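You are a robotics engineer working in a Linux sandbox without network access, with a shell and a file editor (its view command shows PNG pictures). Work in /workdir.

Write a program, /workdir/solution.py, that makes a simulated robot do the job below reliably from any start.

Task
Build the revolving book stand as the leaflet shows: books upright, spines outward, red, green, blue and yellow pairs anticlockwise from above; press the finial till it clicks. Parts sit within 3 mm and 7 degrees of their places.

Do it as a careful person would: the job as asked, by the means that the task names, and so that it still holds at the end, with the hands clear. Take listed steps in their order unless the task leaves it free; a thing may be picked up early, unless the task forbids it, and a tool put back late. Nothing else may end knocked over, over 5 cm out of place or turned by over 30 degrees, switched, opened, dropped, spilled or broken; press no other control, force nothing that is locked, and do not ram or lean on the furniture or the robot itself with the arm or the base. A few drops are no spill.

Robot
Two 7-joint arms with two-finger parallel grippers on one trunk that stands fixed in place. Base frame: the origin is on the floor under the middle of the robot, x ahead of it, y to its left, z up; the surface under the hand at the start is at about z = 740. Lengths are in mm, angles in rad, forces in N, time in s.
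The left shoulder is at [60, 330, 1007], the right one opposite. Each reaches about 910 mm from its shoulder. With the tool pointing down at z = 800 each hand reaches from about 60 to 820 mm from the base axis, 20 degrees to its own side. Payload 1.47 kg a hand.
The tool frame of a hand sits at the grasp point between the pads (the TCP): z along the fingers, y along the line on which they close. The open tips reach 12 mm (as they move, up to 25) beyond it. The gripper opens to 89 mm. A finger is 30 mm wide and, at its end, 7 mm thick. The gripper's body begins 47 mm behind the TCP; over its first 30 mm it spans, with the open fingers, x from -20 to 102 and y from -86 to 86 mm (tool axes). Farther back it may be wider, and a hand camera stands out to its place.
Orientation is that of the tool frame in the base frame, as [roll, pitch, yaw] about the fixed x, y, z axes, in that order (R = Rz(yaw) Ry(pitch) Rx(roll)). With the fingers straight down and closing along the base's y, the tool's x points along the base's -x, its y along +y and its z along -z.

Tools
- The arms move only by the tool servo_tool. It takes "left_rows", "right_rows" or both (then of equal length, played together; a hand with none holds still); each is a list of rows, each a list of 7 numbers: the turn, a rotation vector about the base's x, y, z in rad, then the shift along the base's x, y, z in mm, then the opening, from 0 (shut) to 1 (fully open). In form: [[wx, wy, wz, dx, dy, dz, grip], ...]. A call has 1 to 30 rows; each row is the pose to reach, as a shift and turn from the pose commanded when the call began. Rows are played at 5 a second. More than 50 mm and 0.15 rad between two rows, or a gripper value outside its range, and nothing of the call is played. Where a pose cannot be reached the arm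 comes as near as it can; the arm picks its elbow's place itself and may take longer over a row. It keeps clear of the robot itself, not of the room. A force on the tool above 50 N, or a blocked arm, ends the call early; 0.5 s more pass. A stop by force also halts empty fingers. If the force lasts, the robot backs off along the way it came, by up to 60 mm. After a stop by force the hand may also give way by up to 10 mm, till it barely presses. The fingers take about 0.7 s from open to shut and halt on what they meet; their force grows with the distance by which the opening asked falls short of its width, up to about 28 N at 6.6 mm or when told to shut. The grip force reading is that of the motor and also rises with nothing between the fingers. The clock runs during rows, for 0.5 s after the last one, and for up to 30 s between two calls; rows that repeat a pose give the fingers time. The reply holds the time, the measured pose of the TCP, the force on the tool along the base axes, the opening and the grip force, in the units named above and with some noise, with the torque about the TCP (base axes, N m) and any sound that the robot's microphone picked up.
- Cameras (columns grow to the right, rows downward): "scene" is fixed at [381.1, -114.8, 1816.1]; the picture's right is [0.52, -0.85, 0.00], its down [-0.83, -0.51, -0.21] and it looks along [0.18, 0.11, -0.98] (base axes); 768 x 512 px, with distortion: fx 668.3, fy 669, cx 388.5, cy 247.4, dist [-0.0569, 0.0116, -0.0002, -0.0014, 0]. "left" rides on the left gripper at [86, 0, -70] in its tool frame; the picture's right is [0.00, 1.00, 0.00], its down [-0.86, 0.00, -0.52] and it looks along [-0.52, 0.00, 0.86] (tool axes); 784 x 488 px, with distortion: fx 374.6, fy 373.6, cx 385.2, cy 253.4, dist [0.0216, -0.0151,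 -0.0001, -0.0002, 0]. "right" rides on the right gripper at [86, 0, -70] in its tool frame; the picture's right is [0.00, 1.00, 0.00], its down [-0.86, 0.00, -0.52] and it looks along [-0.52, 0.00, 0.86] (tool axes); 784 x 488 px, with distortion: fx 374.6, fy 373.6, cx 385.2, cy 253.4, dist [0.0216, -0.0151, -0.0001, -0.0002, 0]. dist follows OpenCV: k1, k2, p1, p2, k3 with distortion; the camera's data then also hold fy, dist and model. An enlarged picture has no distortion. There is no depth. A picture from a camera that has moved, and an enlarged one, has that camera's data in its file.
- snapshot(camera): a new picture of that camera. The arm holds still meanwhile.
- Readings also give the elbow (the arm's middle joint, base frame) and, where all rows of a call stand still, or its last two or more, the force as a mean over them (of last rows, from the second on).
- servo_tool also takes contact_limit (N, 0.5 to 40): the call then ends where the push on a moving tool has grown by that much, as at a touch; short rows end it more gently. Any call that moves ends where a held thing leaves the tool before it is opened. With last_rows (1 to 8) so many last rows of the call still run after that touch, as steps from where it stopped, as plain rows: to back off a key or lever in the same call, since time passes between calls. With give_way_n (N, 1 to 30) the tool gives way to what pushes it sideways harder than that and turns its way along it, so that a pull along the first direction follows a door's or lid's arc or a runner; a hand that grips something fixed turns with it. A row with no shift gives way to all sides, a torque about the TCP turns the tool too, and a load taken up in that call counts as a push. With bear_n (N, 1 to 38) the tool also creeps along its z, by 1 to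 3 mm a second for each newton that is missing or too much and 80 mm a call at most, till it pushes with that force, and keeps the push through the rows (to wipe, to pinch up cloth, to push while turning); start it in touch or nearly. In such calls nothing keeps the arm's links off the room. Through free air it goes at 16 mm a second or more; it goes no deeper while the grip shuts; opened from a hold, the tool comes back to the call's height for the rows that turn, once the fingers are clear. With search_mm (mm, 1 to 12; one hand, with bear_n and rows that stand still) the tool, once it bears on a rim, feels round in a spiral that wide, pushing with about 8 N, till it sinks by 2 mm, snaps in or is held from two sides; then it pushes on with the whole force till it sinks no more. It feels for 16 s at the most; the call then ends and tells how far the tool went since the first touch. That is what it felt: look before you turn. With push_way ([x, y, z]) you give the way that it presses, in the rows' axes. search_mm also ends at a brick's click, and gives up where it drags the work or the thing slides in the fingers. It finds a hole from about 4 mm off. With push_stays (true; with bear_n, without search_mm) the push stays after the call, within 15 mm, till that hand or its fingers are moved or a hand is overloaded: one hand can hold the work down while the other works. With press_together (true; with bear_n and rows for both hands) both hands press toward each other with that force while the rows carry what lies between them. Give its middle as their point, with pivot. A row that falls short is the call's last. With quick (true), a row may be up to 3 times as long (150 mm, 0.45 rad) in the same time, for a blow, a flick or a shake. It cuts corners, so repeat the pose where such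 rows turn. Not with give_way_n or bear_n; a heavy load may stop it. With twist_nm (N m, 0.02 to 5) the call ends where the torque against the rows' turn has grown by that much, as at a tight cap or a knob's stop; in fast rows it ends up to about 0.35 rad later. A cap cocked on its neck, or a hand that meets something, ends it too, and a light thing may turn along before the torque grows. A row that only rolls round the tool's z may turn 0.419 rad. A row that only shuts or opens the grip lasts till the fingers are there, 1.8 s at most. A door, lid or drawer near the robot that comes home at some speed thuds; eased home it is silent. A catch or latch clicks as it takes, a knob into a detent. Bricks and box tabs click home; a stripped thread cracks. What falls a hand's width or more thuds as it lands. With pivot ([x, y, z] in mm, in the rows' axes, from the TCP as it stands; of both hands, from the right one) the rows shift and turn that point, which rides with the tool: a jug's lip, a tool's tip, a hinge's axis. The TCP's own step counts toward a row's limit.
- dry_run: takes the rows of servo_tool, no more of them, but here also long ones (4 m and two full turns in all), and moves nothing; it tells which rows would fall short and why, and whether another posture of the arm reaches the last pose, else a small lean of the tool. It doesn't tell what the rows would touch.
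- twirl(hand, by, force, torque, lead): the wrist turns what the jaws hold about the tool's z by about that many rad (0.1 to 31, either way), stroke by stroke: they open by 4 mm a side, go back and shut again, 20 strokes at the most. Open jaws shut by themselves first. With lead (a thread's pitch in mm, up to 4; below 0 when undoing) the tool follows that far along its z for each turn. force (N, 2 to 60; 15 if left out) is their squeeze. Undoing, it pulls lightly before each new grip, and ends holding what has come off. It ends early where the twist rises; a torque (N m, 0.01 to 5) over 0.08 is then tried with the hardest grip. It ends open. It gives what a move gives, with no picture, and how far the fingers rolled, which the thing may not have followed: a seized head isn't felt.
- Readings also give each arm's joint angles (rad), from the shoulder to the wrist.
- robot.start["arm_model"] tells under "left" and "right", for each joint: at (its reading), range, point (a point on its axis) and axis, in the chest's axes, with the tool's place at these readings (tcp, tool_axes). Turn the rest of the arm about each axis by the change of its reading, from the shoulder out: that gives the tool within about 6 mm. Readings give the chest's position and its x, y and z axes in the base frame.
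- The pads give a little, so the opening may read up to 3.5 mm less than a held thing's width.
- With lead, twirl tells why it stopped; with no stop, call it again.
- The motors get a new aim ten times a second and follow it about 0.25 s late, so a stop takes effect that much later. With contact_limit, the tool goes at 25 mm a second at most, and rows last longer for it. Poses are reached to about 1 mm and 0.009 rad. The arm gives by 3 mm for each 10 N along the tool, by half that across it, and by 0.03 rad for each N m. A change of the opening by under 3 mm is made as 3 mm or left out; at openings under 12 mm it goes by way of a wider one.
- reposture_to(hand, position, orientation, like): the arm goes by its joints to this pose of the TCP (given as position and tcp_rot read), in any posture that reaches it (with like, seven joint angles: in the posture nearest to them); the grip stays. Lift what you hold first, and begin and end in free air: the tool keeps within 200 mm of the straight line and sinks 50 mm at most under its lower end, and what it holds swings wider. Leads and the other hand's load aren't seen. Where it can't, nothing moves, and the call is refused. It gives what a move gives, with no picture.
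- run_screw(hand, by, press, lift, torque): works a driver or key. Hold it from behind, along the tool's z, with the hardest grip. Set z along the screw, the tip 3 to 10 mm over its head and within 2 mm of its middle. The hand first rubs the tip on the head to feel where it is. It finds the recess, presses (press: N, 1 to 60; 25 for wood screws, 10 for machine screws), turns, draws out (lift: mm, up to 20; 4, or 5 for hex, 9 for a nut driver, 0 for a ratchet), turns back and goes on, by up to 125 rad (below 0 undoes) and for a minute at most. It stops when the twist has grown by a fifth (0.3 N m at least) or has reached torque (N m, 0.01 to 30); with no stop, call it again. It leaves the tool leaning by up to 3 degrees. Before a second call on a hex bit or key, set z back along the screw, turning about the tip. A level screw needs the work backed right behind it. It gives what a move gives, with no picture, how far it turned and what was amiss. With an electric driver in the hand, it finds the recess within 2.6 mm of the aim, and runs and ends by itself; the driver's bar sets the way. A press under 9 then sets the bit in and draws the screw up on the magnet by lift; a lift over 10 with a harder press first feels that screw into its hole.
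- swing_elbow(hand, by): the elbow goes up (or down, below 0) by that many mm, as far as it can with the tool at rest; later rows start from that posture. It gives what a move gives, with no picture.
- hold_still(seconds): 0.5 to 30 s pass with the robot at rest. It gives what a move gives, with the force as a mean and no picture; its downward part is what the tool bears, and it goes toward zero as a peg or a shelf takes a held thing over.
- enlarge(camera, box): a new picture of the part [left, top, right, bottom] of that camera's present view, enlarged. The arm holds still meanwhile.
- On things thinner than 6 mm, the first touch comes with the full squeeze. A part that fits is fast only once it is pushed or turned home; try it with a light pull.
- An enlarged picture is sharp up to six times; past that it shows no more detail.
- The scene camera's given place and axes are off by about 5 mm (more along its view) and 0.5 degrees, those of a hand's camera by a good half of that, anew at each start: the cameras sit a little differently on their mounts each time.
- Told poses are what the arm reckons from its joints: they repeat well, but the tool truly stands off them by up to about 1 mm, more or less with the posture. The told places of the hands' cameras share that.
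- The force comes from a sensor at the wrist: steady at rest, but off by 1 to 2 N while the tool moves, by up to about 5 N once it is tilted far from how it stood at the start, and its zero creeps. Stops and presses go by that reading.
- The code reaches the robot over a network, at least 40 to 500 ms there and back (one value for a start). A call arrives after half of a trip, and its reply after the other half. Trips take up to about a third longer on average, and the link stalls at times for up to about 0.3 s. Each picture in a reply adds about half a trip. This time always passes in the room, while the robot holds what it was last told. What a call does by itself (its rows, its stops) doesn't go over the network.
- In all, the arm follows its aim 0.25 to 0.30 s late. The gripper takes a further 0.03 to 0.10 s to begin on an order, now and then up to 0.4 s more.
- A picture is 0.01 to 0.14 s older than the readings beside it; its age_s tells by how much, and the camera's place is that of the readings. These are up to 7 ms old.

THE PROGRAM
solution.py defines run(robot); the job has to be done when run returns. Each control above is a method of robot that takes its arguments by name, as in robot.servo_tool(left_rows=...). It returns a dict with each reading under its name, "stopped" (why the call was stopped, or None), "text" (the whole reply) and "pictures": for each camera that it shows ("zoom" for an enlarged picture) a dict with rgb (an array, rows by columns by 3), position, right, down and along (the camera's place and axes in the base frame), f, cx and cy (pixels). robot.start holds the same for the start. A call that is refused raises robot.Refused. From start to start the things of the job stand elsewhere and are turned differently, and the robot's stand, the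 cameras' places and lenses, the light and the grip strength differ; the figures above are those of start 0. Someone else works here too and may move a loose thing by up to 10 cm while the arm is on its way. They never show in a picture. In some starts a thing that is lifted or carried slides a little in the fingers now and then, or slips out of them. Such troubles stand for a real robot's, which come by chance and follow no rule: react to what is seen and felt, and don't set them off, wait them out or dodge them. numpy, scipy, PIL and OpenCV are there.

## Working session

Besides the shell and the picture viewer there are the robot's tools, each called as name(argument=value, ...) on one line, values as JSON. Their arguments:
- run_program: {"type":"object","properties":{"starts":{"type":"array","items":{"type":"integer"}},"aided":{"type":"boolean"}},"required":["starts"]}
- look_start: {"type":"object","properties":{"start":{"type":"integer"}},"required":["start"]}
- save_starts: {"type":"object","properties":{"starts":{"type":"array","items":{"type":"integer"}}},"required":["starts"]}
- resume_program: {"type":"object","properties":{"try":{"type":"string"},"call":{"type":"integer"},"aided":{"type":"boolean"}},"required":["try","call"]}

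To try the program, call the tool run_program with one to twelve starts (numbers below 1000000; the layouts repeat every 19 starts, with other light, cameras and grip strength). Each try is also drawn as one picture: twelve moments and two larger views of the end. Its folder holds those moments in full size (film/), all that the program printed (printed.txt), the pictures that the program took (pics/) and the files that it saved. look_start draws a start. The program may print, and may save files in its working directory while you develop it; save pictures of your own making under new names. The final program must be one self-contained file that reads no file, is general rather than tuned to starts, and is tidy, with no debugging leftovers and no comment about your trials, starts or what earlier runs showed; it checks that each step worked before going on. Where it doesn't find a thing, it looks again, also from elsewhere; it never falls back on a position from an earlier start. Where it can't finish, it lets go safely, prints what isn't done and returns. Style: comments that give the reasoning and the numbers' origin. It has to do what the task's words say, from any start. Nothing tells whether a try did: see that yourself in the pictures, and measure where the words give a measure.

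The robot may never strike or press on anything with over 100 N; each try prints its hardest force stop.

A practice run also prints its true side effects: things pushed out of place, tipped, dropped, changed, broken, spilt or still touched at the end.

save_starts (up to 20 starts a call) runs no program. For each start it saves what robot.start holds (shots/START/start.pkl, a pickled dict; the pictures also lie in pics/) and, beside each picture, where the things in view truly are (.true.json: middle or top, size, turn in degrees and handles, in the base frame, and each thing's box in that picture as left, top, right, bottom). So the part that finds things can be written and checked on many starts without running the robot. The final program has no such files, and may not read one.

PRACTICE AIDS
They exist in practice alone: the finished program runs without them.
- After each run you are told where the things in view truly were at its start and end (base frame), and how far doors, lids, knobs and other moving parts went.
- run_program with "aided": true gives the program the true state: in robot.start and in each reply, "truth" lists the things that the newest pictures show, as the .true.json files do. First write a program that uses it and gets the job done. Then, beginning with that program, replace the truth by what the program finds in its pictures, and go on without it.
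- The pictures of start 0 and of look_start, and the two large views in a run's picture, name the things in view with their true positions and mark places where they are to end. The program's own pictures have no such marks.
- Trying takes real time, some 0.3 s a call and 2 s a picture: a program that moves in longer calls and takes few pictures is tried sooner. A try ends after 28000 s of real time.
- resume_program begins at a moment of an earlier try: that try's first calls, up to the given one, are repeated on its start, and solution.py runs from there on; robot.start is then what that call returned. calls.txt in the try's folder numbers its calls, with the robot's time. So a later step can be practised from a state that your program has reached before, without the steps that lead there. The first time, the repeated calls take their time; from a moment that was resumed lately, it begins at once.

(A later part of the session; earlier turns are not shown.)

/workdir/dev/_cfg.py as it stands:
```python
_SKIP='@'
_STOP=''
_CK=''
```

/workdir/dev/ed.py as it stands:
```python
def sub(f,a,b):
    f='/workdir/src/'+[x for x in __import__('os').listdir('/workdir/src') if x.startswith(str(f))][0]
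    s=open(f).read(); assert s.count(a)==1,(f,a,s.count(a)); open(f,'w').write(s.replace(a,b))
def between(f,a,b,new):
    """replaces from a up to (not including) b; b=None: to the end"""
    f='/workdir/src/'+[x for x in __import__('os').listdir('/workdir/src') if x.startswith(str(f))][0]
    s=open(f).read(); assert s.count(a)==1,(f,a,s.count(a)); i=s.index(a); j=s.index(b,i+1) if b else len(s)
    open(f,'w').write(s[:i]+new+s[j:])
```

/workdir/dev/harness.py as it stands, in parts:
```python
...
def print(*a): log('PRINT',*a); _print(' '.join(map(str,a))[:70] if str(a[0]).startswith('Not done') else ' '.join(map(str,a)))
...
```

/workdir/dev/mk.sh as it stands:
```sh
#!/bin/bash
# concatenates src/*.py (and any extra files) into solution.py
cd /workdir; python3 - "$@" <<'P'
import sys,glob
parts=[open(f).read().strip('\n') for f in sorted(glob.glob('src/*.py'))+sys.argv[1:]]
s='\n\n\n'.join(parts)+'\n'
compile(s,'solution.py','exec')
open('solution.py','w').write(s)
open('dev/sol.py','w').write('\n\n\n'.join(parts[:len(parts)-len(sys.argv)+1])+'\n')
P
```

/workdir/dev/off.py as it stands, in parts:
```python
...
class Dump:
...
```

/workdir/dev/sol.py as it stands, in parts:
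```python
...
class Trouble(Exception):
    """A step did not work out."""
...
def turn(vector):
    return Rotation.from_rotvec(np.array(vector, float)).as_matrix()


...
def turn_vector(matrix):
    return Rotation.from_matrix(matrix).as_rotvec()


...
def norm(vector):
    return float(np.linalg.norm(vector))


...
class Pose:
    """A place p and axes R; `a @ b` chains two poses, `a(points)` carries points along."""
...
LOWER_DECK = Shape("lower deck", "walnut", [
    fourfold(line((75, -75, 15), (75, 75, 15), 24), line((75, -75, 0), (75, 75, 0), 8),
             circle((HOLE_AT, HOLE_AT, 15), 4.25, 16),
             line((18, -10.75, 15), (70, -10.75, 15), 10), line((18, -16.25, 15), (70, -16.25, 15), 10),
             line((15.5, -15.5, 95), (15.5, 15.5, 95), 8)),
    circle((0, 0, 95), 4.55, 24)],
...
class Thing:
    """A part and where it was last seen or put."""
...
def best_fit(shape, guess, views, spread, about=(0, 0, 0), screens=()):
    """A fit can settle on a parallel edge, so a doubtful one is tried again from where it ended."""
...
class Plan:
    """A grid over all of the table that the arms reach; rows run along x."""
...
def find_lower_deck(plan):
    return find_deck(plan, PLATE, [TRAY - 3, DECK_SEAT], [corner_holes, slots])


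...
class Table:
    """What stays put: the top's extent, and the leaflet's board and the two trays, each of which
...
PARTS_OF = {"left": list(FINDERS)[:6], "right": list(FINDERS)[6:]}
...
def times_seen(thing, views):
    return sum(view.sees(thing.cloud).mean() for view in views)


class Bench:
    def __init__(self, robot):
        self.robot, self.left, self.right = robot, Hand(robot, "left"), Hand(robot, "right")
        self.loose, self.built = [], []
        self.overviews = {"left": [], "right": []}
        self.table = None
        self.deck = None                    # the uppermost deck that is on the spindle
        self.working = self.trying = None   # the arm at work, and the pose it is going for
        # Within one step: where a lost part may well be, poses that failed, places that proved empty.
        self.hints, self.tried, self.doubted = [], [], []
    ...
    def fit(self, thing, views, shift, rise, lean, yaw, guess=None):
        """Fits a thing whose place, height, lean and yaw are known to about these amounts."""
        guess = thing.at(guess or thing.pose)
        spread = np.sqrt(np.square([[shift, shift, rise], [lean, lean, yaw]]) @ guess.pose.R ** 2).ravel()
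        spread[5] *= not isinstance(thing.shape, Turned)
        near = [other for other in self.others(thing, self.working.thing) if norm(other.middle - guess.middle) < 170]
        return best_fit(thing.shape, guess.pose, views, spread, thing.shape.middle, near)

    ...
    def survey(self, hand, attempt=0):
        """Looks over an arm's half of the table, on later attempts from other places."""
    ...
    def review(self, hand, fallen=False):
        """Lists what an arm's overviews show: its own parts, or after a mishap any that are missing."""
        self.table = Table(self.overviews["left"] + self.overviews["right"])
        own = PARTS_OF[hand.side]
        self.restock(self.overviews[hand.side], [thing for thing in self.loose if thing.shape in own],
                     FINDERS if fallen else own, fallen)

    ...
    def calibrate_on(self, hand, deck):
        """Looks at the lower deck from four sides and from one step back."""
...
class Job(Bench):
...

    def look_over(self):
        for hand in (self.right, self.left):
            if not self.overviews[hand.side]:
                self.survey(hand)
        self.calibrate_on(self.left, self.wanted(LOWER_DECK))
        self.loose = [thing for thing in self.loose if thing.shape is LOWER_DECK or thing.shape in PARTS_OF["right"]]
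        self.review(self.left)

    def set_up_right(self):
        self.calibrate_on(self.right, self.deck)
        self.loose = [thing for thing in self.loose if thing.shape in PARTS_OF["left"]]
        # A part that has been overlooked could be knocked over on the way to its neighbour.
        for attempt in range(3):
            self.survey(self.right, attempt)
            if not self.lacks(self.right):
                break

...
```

```bash
cd /workdir/dev && export OMP_NUM_THREADS=1 OPENBLAS_NUM_THREADS=1 && python - <<'E'
from ed import *
between(40,'    def look_over(self','    def set_up_right(self','''    def look_over(self):
        for hand in (self.right, self.left):
            if not self.overviews[hand.side]:
                self.survey(hand)
        self.loose = [thing for thing in self.loose if thing.shape in PARTS_OF["right"]]
        deck = spot_lower_deck(self.overviews["left"], self.table)
        self.calibrate_on(self.left, deck)
        self.loose.append(deck)
        self.review(self.left)

''')
sub(30,'''class Bench:
''','''def spot_lower_deck(views, table):
    """Until a camera's mount is known its views disagree by up to 10 mm, so each is asked alone."""
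    spread = np.array([4, 4, 3, 0.01, 0.01, 0.04])
    fits = [best_fit(LOWER_DECK, pose, [view], spread) for _, pose in find_lower_deck(Plan(views, table.boards, table.area))
            for view in views if times_seen(Thing(LOWER_DECK, pose), [view]) > 0.7]
    if not fits:
        raise Trouble("no lower deck is in sight")
    return Thing(LOWER_DECK, max(fits, key=lambda fit: fit.support).pose)


class Bench:
''')
E
./mk.sh; cat > t_spot.py <<'E'
from off import *
import os,re
def one(p):
    run=p.split('/')[-2]
    D=Dump(run)
    if len(D.views)<10 or [D.views[i]['side'] for i in (2,5,6,9)]!=['right']*2+['left']*2: return
    m=D.h['left'].mount
    for h in D.h.values(): h.mount=Pose()
    V=[D.view(i) for i in range(2,10)]; out=[]
    true=[f for f in D.fits if f['shape']=='lower deck' and len(f['views'])==1 and f['support']>.8][0]['pose'][0]
    for k in (0,-1):
        D.h['left'].mount=Pose(k*m.p,turn(k*turn_vector(m.R)))
        T=Table(V); views=V[4:]; c=find_lower_deck(Plan(views,T.boards,T.area)); good=[];bad=[0]
        for s,pose in c:
            f=[best_fit(LOWER_DECK,pose,[v],np.array([4,4,3,.01,.01,.04])).support for v in views if times_seen(Thing(LOWER_DECK,pose),[v])>.7]
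            if norm(pose.p-true)<40: good=[s,*f]
            else: bad+=f
        out.append('%s bad %.2f'%(np.array(good),max(bad)))
    return '%s err %.1f  '%(run[-3:],norm(m.p))+' | '.join(out)
from multiprocessing import Pool
for r in Pool(2).imap(one,sorted(glob.glob('/workdir/runs/040*/dump.pkl')+glob.glob('/workdir/runs/038*/dump.pkl'))): print(r,flush=True)
E
timeout 570 python t_spot.py
```

```text
125 err 4.1  [0.6  0.95 0.91 0.91 0.98] bad 0.60 | [0.46 0.96 0.94 0.94 0.98] bad 0.60
126 err 3.2  [0.64 0.99 0.91 0.91] bad 0.59 | [0.54 0.99 0.91 0.9 ] bad 0.59
127 err 3.6  [0.61 0.91 0.9 ] bad 0.60 | [0.48 0.9  0.9 ] bad 0.60
128 err 3.2  [0.6  0.95 0.84 0.89 0.9 ] bad 0.59 | [0.48 0.96 0.84 0.9  0.9 ] bad 0.58
129 err 3.6  [0.64 0.97 0.95 0.94 0.92] bad 0.58 | [0.52 0.98 0.96 0.91 0.93] bad 0.58
130 err 3.8  [0.74 0.97 0.88 0.9  0.93] bad 0.58 | [0.66 0.96 0.87 0.9  0.93] bad 0.59
131 err 3.5  [0.71 0.96 0.92 0.96 0.99] bad 0.61 | [0.57 0.98 0.91 0.97 0.99] bad 0.59
132 err 4.7  [0.6  0.94 0.85 0.85 0.92] bad 0.57 | [0.5  0.92 0.86 0.87 0.92] bad 0.58
133 err 4.6  [0.61 0.94 0.88] bad 0.60 | [0.48 0.94 0.85] bad 0.60
134 err 7.2  [0.43 0.89 0.86 0.89] bad 0.60 | [0.65 0.88 0.87 0.88] bad 0.59
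135 err 1.5  [0.57 0.82 0.92 0.88 0.88] bad 0.59 | [0.41 0.81 0.92 0.89 0.88] bad 0.60
136 err 1.1  [0.68 0.88 0.99 0.97] bad 0.60 | [0.57 0.88 0.98 0.97] bad 0.60
137 err 7.4  [0.51 0.94 0.95 0.95] bad 0.57 | [0.36 0.91 0.95 0.33] bad 0.00
138 err 3.0  [0.61 0.92 0.79 0.84 0.85] bad 0.58 | [0.48 0.92 0.79 0.84 0.85] bad 0.58
139 err 2.9  [0.62 0.99 0.96 0.96] bad 0.62 | [0.55 0.99 0.96 0.96] bad 0.62
140 err 3.1  [0.51 0.95 0.95 0.96] bad 0.60 | [0.42 0.91 0.92 0.96] bad 0.60
141 err 5.3  [0.65 1.   0.98 0.96 0.96] bad 0.58 | [0.46 0.98 0.96 0.96] bad 0.54
142 err 5.1  [0.48 0.95 0.97 0.94 0.97] bad 0.57 | [0.71 0.95 0.97 0.94 0.97] bad 0.57
143 err 3.5  [0.71 0.96 0.97 0.89 0.98] bad 0.56 | [0.59 0.93 0.97 0.87 0.98] bad 0.56
144 err 2.1  [0.66 0.93 0.87 0.9  0.95] bad 0.60 | [0.55 0.92 0.88 0.9  0.96] bad 0.61
145 err 2.2  [0.67 0.97 0.87 0.93] bad 0.61 | [0.67 0.97 0.85 0.93] bad 0.62
146 err 3.8  [0.79 0.97 0.96] bad 0.60 | [0.73 0.97 0.96] bad 0.60
147 err 1.7  [0.65 0.93 0.77 0.88 0.86] bad 0.56 | [0.61 0.91 0.76 0.87 0.87] bad 0.56
152 err 5.6  [0.44 0.96 0.95] bad 0.60 | [0.4  0.63 0.93] bad 0.00
```

```bash
cd /workdir && ls && ls dev keep && cat dev/mk.sh dev/go.sh && wc -l src/*.py solution.py
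```

```text
dev
keep
pics
runs
shots
solution.py
src
start0
dev:
_cfg.py
a.log
a.png
acc.py
acc2.py
arm.py
b.log
b.png
base0.py
book.png
c.png
ck.py
cks.py
collect.py
cols.py
drive.py
e1.py
e2.py
e3.py
ed.py
exp1.py
exp2.py
f2.py
f_load.py
go.sh
harness.py
leaf.py
lg.sh
m1.png
m2.png
m3.png
meas1.py
mini.py
mk.sh
mk_loads.py
mont.py
off.py
ov.py
p.txt
post.png
postcases.pkl
show.py
sol.py
src_011
st.sh
t1.py
t_b.py
t_book.py
t_c.py
t_cal.py
t_col.py
t_fall.py
t_fall2.py
t_find.py
t_fit.py
t_fix.py
t_fix2.py
t_label.py
t_lev.py
t_load.py
t_near.py
t_near2.py
t_near3.py
t_p73.py
t_pages.py
t_part.py
t_pg.py
t_post.py
t_post129.py
t_post2.py
t_reach.py
t_spine.py
t_spot.py
t_stock.py
t_table.py
t_wal.py
t_wal2.py
t_wal3.py
t_wal4.py
t_wal5.py
t_wal6.py
tries.py
v_load.py
vis0.py
x_askew.py
x_old.py
x_resync.py
x_room.py

keep:
src_022
src_027
src_029
src_034
src_038
src_038b
src_040
#!/bin/bash
# concatenates src/*.py (and any extra files) into solution.py
cd /workdir; python3 - "$@" <<'P'
import sys,glob
parts=[open(f).read().strip('\n') for f in sorted(glob.glob('src/*.py'))+sys.argv[1:]]
s='\n\n\n'.join(parts)+'\n'
compile(s,'solution.py','exec')
open('solution.py','w').write(s)
open('dev/sol.py','w').write('\n\n\n'.join(parts[:len(parts)-len(sys.argv)+1])+'\n')
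P
#!/bin/bash
# go.sh [stop step name] [checkpoint file] : builds the logging version
cd /workdir; python3 - "$@" <<'Q'
import sys,base64,os
a=sys.argv[1:]+['','']
open('dev/_cfg.py','w').write('_SKIP=%r\n_STOP=%r\n_CK=%r\n'%(os.environ.get('SKIP','@'),a[0],base64.b64encode(open(a[1],'rb').read()).decode() if a[1] else ''))
Q
dev/mk.sh dev/_cfg.py dev/harness.py dev/drive.py
   120 src/10_base.py
   250 src/12_shapes.py
   227 src/14_view.py
   318 src/16_find.py
   281 src/20_hand.py
   156 src/25_grasp.py
   516 src/30_bench.py
   480 src/40_job.py
  2362 solution.py
  4710 total
```

```bash
cd /workdir && cat src/40_job.py
```

```text
# ---------------------------------------------------------------------------------------------
# The leaflet's steps.
# ---------------------------------------------------------------------------------------------

ATTEMPTS = 12


def next_offset(misses, offset, pushed, pitch):
    """Where to aim after a miss. A tapered lead-in pushes the load toward its hole, so such a push
    is followed, twice at most. Else the aims spread outward evenly, as a sunflower's seeds lie."""
    if 0.5 < norm(pushed[:2]) < 2 and misses % 3:
        return offset + 1.5 * at_height(pushed, 0)
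    return pitch * np.sqrt(misses) * turn_z(2.4 * misses)[:, 0]


class Job(Bench):
    """Each step starts from what is seen to be there, so it can be repeated after a mishap."""

    def __init__(self, robot):
        super().__init__(robot)
        self.flaws = {}
        # A picture with nothing usable in it may only fail deep in the arithmetic.
        self.troubles = Trouble, robot.Refused, ValueError, IndexError, cv2.error

    def steps(self):
        left, right = self.left, self.right
        # Side 2 faces the robot, as the red pair faces the reader in the leaflet.
        books = [(f"{cover} book {number + 1}", cover, seat)
                 for side, cover in enumerate(PAIRS) for number, seat in enumerate(BOOK_SEATS[(side + 2) % 4])]
        return [("looking the kit over", left, self.look_over),
                ("the foot", left, self.site_foot),
                ("the bearing ring", left, self.fit_ring),
                ("the lower deck", left, self.fit_lower_deck),
                ("setting up the right camera", right, self.set_up_right),
                *[(f"partition {side + 1}", left, partial(self.fit_partition, side)) for side in range(4)],
                *[(f"post {side + 1}", right, partial(self.fit_post, side)) for side in range(4)],
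                *[(book[0], right, partial(self.fit_book, *book)) for book in books],
                ("checking the posts", right, self.check_posts),
                *[(f"checking {book[0]}", right, partial(self.fit_book, *book)) for book in reversed(books)],
                *[(f"checking partition {side + 1}", left, partial(self.right_partition, side)) for side in range(4)],
                ("the top deck", left, self.fit_top_deck),
                ("the finial", left, self.fit_finial)]

    def work(self, steps):
        for done, step in enumerate(steps):
            if not self.attempt(*step):
                print("Not done:", ", ".join(name for name, _, _ in steps[done:]))
                break
        for flaw in self.flaws.values():
            print("Not right:", flaw)
        for hand in (self.left, self.right):
            for action in (self.free, self.let_go, self.park):
                try:
                    action(hand)
                except self.troubles as trouble:
                    print(f"clearing the {hand.side} hand: {trouble}")

    def attempt(self, name, hand, step):
        """Does a step; after any trouble it frees the hand, looks afresh and tries again."""
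        self.hints, self.tried, self.doubted = [], [], []
        place = None
        for attempt in range(ATTEMPTS):
            idle = None
            try:
                if attempt and self.table:
                    self.recover(hand, place, attempt)
                self.use(hand)
                idle = hand.aim
                step()
                return True
            except self.troubles as trouble:
                print(f"{name}, attempt {attempt + 1}: {trouble}")
                self.tried += [self.trying] if self.trying else []
                self.trying = None
                if not attempt or idle not in (None, hand.aim):
                    place = self.working.pose.p
        return False

    def recover(self, hand, place, attempt):
        """Looks where the trouble arose, and over ever more of the table while a part is missing."""
        self.free(self.working)
        self.use(hand)
        self.look_round(hand, place, attempt)
        for looker in (hand, self.left if hand is self.right else self.right):
            if self.lacks(hand):
                self.survey(looker, attempt)

    def free(self, hand):
        """Puts a load back where it came from. After a slip the fingers may have shut on the spindle."""
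        if hand.thing:
            self.set_down(hand, hand.thing.home)
        elif hand.opening > hand.asked_opening + 3:
            hand.set_opening(hand.opening + 9)

    def let_go(self, hand):
        """The last resort: lowers a load where it is until it rests."""
        if hand.thing:
            hand.lower(TABLE)
            hand.release()

    def wanted(self, shape, cover=None, ease=lambda thing: 0):
        """A loose part of a kind: one that has fallen beside the stand, where it may be in the way,
        or else the easiest."""
        found = self.loose_ones(shape, cover)
        if not found:
            raise Trouble(f"no {Thing(shape, None, cover)} is in sight")
        return max(found, key=lambda thing: (norm((thing.middle - self.spindle)[:2]) < 150, ease(thing)))

    def arrived(self, shape, goal, cover=None, within=(3, 3, 4)):
        """A loose part that is at its place already, as when it slipped on the last stretch."""
        self.hints.append(Thing(shape, goal))
        return next((thing for thing in self.loose_ones(shape, cover) if thing.pose.R[2, 2] > 0.995
                     and (abs(goal.inverse()(thing.pose.p)) < within).all()), None)

    def leave(self, hand, goal):
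        """Lets go, and looks whether the part sits within 3 mm of its place."""
        thing = hand.thing
        hand.release()
        hand.rise(CROSSING + 30 * (thing.shape is TOP_DECK))
        thing.pose = goal
        for aside, least in ((0, SEEN), (45, FAINT)):
            if aside:
                hand.go(hand.beside(hand.aim, aside))
            fit = self.fit(thing, [hand.look(thing.cloud)], 0.5, 0.5, 0.015, 0.015)
            if fit.support > least and norm(fit.pose.p - goal.p) < 3:
                thing.pose = fit.pose
                return
        raise Trouble(f"the {thing} does not sit in its place")

    def build_in(self, thing, seat=None):
        self.loose.remove(thing)
        self.built.append(thing)
        thing.seat = seat

    def look_over(self):
        for hand in (self.right, self.left):
            if not self.overviews[hand.side]:
                self.survey(hand)
        self.loose = [thing for thing in self.loose if thing.shape in PARTS_OF["right"]]
        deck = spot_lower_deck(self.overviews["left"], self.table)
        self.calibrate_on(self.left, deck)
        self.loose.append(deck)
        self.review(self.left)

    def set_up_right(self):
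        self.calibrate_on(self.right, self.deck)
        self.loose = [thing for thing in self.loose if thing.shape in PARTS_OF["left"]]
        # A part that has been overlooked could be knocked over on the way to its neighbour.
        for attempt in range(3):
            self.survey(self.right, attempt)
            if not self.lacks(self.right):
                break

    # ----- Parts that go over the spindle -----

    def site_foot(self):
        """The foot stays where it is if both arms reach all round it, nothing tall is near and it
        does not hem the finial in; else it goes to the nearest bare spot where that holds."""
        foot = self.wanted(FOOT)
        places, bare = self.spots(foot)
        places = np.vstack([foot.pose.p, places[bare > 76]])
        tall = self.obstacles(foot)
        lack = (np.maximum(135 - distances(places, tall[tall[:, 2] > DECK_SEAT + 8]), 0)
                + np.maximum(distances(places, SHOULDER["left"][None]) - 610, 0)
                + np.maximum(distances(places, SHOULDER["right"][None]) - 540, 0))
        for finial in self.loose_ones(FINIAL):
            if not self.rate_grasps(self.left, any_grasps(finial), self.obstacles(finial), 3):
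                lack += np.maximum(115 - distances(places, finial.middle[None]), 0)
        best = np.argmin(lack + 0.02 * distances(places, places[:1]) + 5 * (np.arange(len(places)) > 0))
        if best:
            hand = self.fetcher(self.left, foot)
            self.take(hand, foot)
            self.set_down(hand, upright(places[best], foot.pose.yaw))
            for ring in self.loose_ones(RING):
                if norm(ring.pose.p - places[0]) < 30:
                    ring.pose = ring.pose.shifted(places[best] - places[0])

    def see_foot(self, hand, yaw, aside):
        """Finds the spindle, with the load held so far aside as not to hide the foot."""
        foot = self.wanted(FOOT)
        hand.travel(hand.beside(hand.holding_at(upright(at_height(self.spindle, CROSSING), yaw)), aside))
        fit = self.fit(foot, [hand.look(foot.cloud)], 2.5, 0, 0, 0, upright(self.spindle))
        if fit.support < SEEN:
            self.loose.remove(foot)
            raise Trouble("the foot is not where it was")
        foot.pose = fit.pose

    def thread(self, hand, yaw, z):
        """Lowers the load over the spindle, whose tip is a lead-in of 2 mm, to the height z."""
        thing, offset = hand.thing, np.zeros(3)
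        hand.travel(hand.holding_at(upright(at_height(self.spindle, SPINDLE_TOP + 18), yaw)))
        for count in range(12):
            if count % 3 == 0:
                self.see_load(hand)
                if thing.shape is FINIAL:
                    self.see_deck(hand)
            hand.settle(upright(at_height(self.spindle + offset, SPINDLE_TOP + 2.5), yaw))
            before = thing.pose.p
            if self.put(hand, z, 5):
                return
            offset = next_offset(count + 1, offset, thing.pose.p - before, 1.0)
            hand.go(hand.aim.shifted(UP * (SPINDLE_TOP + 8 - thing.pose.p[2])), speed=60)
        raise Trouble(f"the {thing} does not go down the spindle")

    def fit_ring(self):
        self.site_foot()
        hand, height = self.left, TABLE + FOOT_HEIGHT
        if not self.arrived(RING, upright(at_height(self.spindle, height)), within=6):
            ring = self.wanted(RING)
            self.take(hand, ring)
            self.see_foot(hand, ring.pose.yaw, 0)
            # The spindle nears the palm 68 mm down; from there the ring slides the rest by itself.
            self.thread(hand, ring.pose.yaw, SPINDLE_TOP - 66)
            self.leave(hand, upright(at_height(self.spindle, height)))

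    def fit_lower_deck(self):
        hand, foot, deck = self.left, self.wanted(FOOT), self.wanted(LOWER_DECK)
        if not self.arrived(LOWER_DECK, upright(at_height(self.spindle, DECK_SEAT))):
            self.fit_ring()
            # The stand would cover, or bar the gripper from, a finial that lies close by.
            finial = self.wanted(FINIAL)
            if norm((finial.middle - self.spindle)[:2]) < 175:
                self.take(hand, finial, any_grasps)
                self.set_aside(hand)
            self.take(hand, deck)
            self.see_foot(hand, 0.0, 175)
            self.thread(hand, 0.0, DECK_SEAT)
            self.leave(hand, upright(at_height(self.spindle, DECK_SEAT)))
        self.deck = deck
        self.loose = [thing for thing in self.loose if thing.shape not in (FOOT, RING, LOWER_DECK)]
        self.built = [foot, Thing(RING, foot.pose.shifted(UP * FOOT_HEIGHT)), deck]

    def fit_top_deck(self):
        hand, top = self.left, self.wanted(TOP_DECK)
        if not self.arrived(TOP_DECK, upright(at_height(self.spindle, TOP_SEAT), self.deck.pose.yaw)):
            # The top deck will hide the stand, so this hand measures it beforehand.
            hand.travel(tool_pose(at_height(self.spindle, 980), hand.bearing(self.spindle)), opening=FULL_OPENING)
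            self.see_deck(hand)
            self.take(hand, top)
            yaw = top.pose.yaw + wrap(self.deck.pose.yaw - top.pose.yaw, PI / 2)
            self.thread(hand, yaw, TOP_SEAT)
            self.leave(hand, upright(at_height(self.spindle, TOP_SEAT), yaw))
        for thing in self.built:
            thing.seat = top.pose.inverse() @ thing.pose
        self.build_in(top)
        self.deck = top

    def fit_finial(self):
        hand, goal = self.left, upright(at_height(self.spindle, FINIAL_SEAT))
        if any(finial.top < SPINDLE_TOP + 8 for finial in self.loose_ones(FINIAL)) or not self.see_finial(hand, goal):
            self.take(hand, self.wanted(FINIAL))
            hand.clicked = False
            # A tilted hand clears the top deck only across the middle of a side.
            yaws = self.deck.pose.yaw - heading_of(hand.holding_at(goal)) + np.arange(4) * PI / 2
            self.thread(hand, self.easiest(hand, [upright(goal.p + UP * 20, yaw) for yaw in yaws]).yaw, SPINDLE_TOP - 7)
            hand.release(50)
            if not self.see_finial(hand, goal):
                raise Trouble("the finial is not on the spindle")
        self.press_finial(hand)
        if not (hand.clicked and self.see_finial(hand, goal)):
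            raise Trouble("the finial has not clicked home")

    def see_finial(self, hand, goal):
        """Goes above the spindle; True if the finial stands on it."""
        hand.rise(SPINDLE_TOP + 45)
        hand.travel(tool_pose(at_height(goal.p, SPINDLE_TOP + 70), hand.bearing(goal.p)), opening=50)
        return best_fit(FINIAL, goal, [hand.look(goal(FINIAL.cloud))], np.array([1, 1, 2, 0.02, 0.02, 0])).support > 0.6

    def press_finial(self, hand):
        """Presses with the shut fingertips, about 4 N harder at each step, until the click is heard.
        The arm bends sideways under the push, so it is steered not to drag the stand along."""
        hand.set_opening(0)
        above, idle = hand.aim, hand.force
        hand.feel(above.shifted(-UP * 18), 25, 4)
        hand.feel(above.shifted(-UP * 32), 7, 4)
        for _ in range(16):
            push = hand.force - idle
            if hand.clicked or push[2] > 37:
                break
            hand.play(hand.leg(hand.aim, hand.aim.shifted(at_height(0.15 * push, -2)), 4))
        hand.go(above, speed=60)

    # ----- Parts that stand on the lower deck -----

    def see_deck(self, hand):
        view = hand.look(self.deck.cloud)
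        if not self.see_stand([view]):
            raise Trouble("the stand is not where it was")
        return view

    def easiest(self, hand, goals):
        """Of like goals the one with room for the hand, the camera outward and the wrist at ease."""
        points, rated = self.obstacles(hand.thing), []
        for goal in goals:
            tool, outward = hand.holding_at(goal), at_height(goal.p - self.spindle, 0)
            rated.append((min(hand.room(points, tool, hand.grasp.opening), 10) - 0.3 * hand.strain(tool)
                          - tool.R[2, 2] * tool.R[:, 0] @ outward / (norm(outward) + 1), tool))
        return hand.best_of(rated, 5) @ hand.held

    def carry(self, hand, goal):
        """Brings the load above its place on the deck. It goes low and round the stand, on the side
        away from the table's edge, so as not to be carried over the work."""
        end = hand.lifted(hand.holding_at(goal), POST_TIPS + 12)
        start, goal = (complex(*(pose.p - self.spindle)[:2]) for pose in (hand.aim, end))
        if abs(start) < 160 or max(hand.aim.R[2, 2], end.R[2, 2]) > -0.99:
            return hand.travel(end)
        tops = [thing.top for thing in self.others(hand.thing, *self.built)]
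        hand.rise(max([TRAY + 70] + tops + [TRAY + shape.size[2] for shape, _ in self.missing()]) + 14)
        first, last = np.angle(start), np.angle(goal)
        if abs(last - first) > 3.4 and abs(last) > 2.4:
            last = first + wrap(last - first)
        # The way meets and leaves a circle of 160 mm round the spindle along its tangents.
        last = np.clip(first, last - 0.9, last + 0.9)
        first += np.clip(last - first, *np.arccos(160 / abs(start)) * np.array([-1, 1]))
        via = [at_height(self.spindle + 160 * turn_z(angle)[:, 0], hand.aim.p[2])
               for angle in np.linspace(first, last, 8)]
        high = Pose(at_height(via[-1], max(end.p[2], hand.aim.p[2])), end.R)
        hand.go(high, via)
        hand.ease()
        hand.go(end)

    def plug(self, hand, shape, seat, turns, within):
        """Sets a partition or post into its 9 mm deep socket. Sliding it about would only turn the
        deck along, so after a miss it is lifted and tried again a little to one side."""
        thing = self.arrived(shape, self.deck.pose @ seat)
        if not thing:
            thing = self.wanted(shape)
            self.take(hand, thing)
            seat = self.deck.pose.inverse() @ self.easiest(
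                hand, [self.deck.pose @ seat @ upright([0, 0, 0], 2 * PI * k / turns) for k in range(turns)])
            self.carry(hand, self.deck.pose @ seat)
            self.see_load(hand)
            self.see_deck(hand)
            offset, pitch = np.zeros(3), 0.33 if hand.aim.R[2, 2] < -0.99 else 0.8
            for count in range(24):
                if count % 3 == 0:
                    hand.go(hand.holding_at(self.deck.pose @ seat.shifted(at_height(0.1 * seat.p, 26))), speed=120)
                    self.see_load(hand)
                    self.see_deck(hand)
                goal = self.deck.pose @ seat
                hand.settle(goal.shifted(UP * 11 + offset), within)
                before = thing.pose.p
                if self.put(hand, goal.p[2], 7 if count else 4):
                    break
                offset = next_offset(count + 1, offset, thing.pose.p - before, pitch)
                hand.go(hand.aim.shifted(UP * (goal.p[2] + 12 - thing.pose.p[2])))
            else:
                raise Trouble(f"the {thing} does not go into the deck")
            self.leave(hand, goal)
        self.build_in(thing, seat)

    def fit_partition(self, side):
        self.plug(self.left, PARTITION, PARTITION_SEATS[side], 2, 0.35)

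    def right_partition(self, side):
        """A partition has so much play in its slot that a jolt can leave it leaning by 4 degrees, its
        middle 3 mm off. The fingers, closed almost onto its top, set it upright again."""
        hand, name = self.left, f"partition {side + 1}"
        thing = [thing for thing in self.built if thing.shape is PARTITION][side]
        heading = min((0, PI), key=lambda heading: hand.strain(top_grasp(thing, heading)))
        for _ in range(3):
            hand.travel(hand.lifted(top_grasp(thing, heading)), opening=26)
            view = self.see_deck(hand)
            fit = max((self.fit(thing, [view], 0.4, 0.3, 0.008, 0.01, nudged(thing.pose, [0, 0, 0, lean, 0, 0], 4.5 * UP))
                       for lean in (0, -0.07, 0.07)), key=lambda fit: fit.support)
            if fit.support > SEEN and fit.pose.angle_to(thing.pose) < 0.035:
                return
            # The tips stay 3 mm above the books.
            if hand.feel(top_grasp(thing, heading, higher=19), 25, 4):
                raise Trouble(f"the fingers met something on their way to {name}")
            hand.set_opening(6.5)
            hand.set_opening(26)
        self.flaws[name] = f"{name} does not stand upright"

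    def fit_post(self, side):
        if not self.built_at(POST, POST_SEATS[side]):
            self.plug(self.right, POST, POST_SEATS[side], 16, 0.6)

    def refit_posts(self):
        for side in range(4):
            self.fit_post(side)

    def check_posts(self):
        self.look_round(self.right, self.spindle)
        self.refit_posts()

    def fit_book(self, name, cover, seat):
        """Brings a book to its seat; if one is there already, sees that it has not been disturbed."""
        hand = self.right
        if self.loose_ones(POST):
            self.refit_posts()
        for book in self.built_at(BOOK, seat):
            self.built.remove(book)
            self.loose.append(book)
        book = self.arrived(BOOK, self.deck.pose @ seat @ Pose([12, 0, 0]), cover, (20, 5, 4))
        if not book or book.pose.angle_to(self.deck.pose @ seat) > 0.25:
            book = self.wanted(BOOK, cover, lambda book: max(
                [-99] + [worth for worth, _ in self.rate_grasps(hand, book_grasps(book), self.obstacles(book))]))
            self.take(hand, book)
            self.shelve(hand, seat @ Pose([BOOK_OUT, 0, 0]))
        off = self.push_book(hand, book, seat)
        self.flaws.pop(name, None)
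        if norm(off.p) > 3 or abs(off.yaw) > np.radians(7):
            self.flaws[name] = f"{name} stands {norm(off.p):.1f} mm and {abs(np.degrees(off.yaw)):.0f} degrees off"
        self.build_in(book, seat @ off)

    def shelve(self, hand, seat):
        """Stands the book in the hand on the deck. It comes down leaning 2 degrees outward, onto the
        deck's edge, so that it settles inward when let go and cannot rock off."""
        self.hints.append(Thing(BOOK, self.deck.pose @ seat))
        seat = nudged(seat, [0, 0, 0, 0, 0.035, 0], BOOK.middle)
        self.carry(hand, self.deck.pose @ seat)
        self.see_load(hand)
        self.see_deck(hand)
        hand.settle(self.deck.pose @ seat.shifted(UP * 92), 1.0)
        if hand.feel(hand.holding_at(self.deck.pose @ seat.shifted(UP * 16)), 25, 4):
            raise Trouble(f"the {hand.thing} met something on its way down")
        self.see_load(hand)
        self.see_deck(hand)
        goal = self.deck.pose @ seat
        for _ in range(4):
            hand.settle(goal.shifted(UP * 5))
            hand.lower(goal.p[2], 3)
            # A book that has sagged in the fingers meanwhile leans the wrong way.
            self.see_load(hand)
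            if hand.thing.pose.p[2] < goal.p[2] + 3 and hand.thing.pose.angle_to(goal) < 0.035:
                hand.release(30)
                return hand.go(hand.aim.shifted(goal.R[:, 0] * 8 + UP * 22), speed=60)
        raise Trouble(f"the {hand.thing} does not go down onto the deck")

    def see_book(self, hand, book, seat):
        """How a book on the deck stands against its seat."""
        was = self.deck.pose.inverse() @ book.pose
        view = self.see_deck(hand)
        guess = self.deck.pose @ upright(at_height(was.p, PLATE), was.yaw)
        fit = self.fit(book, [view], 1.2, 0.2, 0.004, 0.03, guess)
        if fit.support < 0.65:
            fit = max(fit, self.fit(book, [view], 4, 0.2, 0.004, 0.06, guess), key=lambda fit: fit.support)
        if fit.support < SEEN:
            raise Trouble(f"the {book} does not stand on the deck")
        book.pose = fit.pose
        if spine_evidence(book, [view], self.others(book)) < -0.4:
            book.pose = book.pose @ BOOK_REVERSED
            raise Trouble(f"the {book} stands with its spine inward")
        if label_is_low(book, [view], self.others(book)):
            book.turn_by([PI, 0, 0])
            raise Trouble(f"the {book} stands on its head")
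        return (self.deck.pose @ seat).inverse() @ book.pose

    def push_book(self, hand, book, seat):
        """Pushes a book home by its spine, 14 mm above the deck so that it cannot tip. The sides
        of the two fingertips, a little apart, keep it square. Returns how it then stands."""
        opening = 12.0
        tips = tool_pose([25, 0, 14], 0.0, -0.14) @ Pose([15, 0, -tip_reach(opening)])
        hand.travel(hand.lifted(self.deck.pose @ seat @ tips), opening=opening)
        off = self.see_book(hand, book, seat)
        for _ in range(4):
            if off.p[0] < 1.5:
                break
            # The spine follows about half of the tips' sideways travel. A book that needs much
            # steering is pushed halfway, and looked at again.
            goal, aside = self.deck.pose @ seat, off([25, 0, 0])[1]
            out = 12 if off.p[0] > 17 and (abs(aside) > 0.9 or abs(off.yaw) > 0.017) else 0.5
            start = goal @ Pose([off.p[0] + 4, aside, 0]) @ tips
            hand.go(hand.lifted(start, POST_TIPS))
            if hand.feel(start, 25, 5):
                raise Trouble(f"the fingers met something on their way to the {book}")
            hand.feel(goal @ Pose([out, aside - np.clip(1.8 * aside, -4, 4), 0]) @ tips, 15, 6)
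            book.pose = goal @ Pose([goal.inverse()((hand.pose @ tips.inverse()).p)[0], 0, 0])
            hand.go(hand.aim.shifted(goal.R[:, 0] * 8), speed=60)
            hand.rise()
            off = self.see_book(hand, book, seat)
        if off.p[0] > 3:
            raise Trouble(f"the {book} does not go home")
        return off


def run(robot):
    job = Job(robot)
    job.work(job.steps())
```

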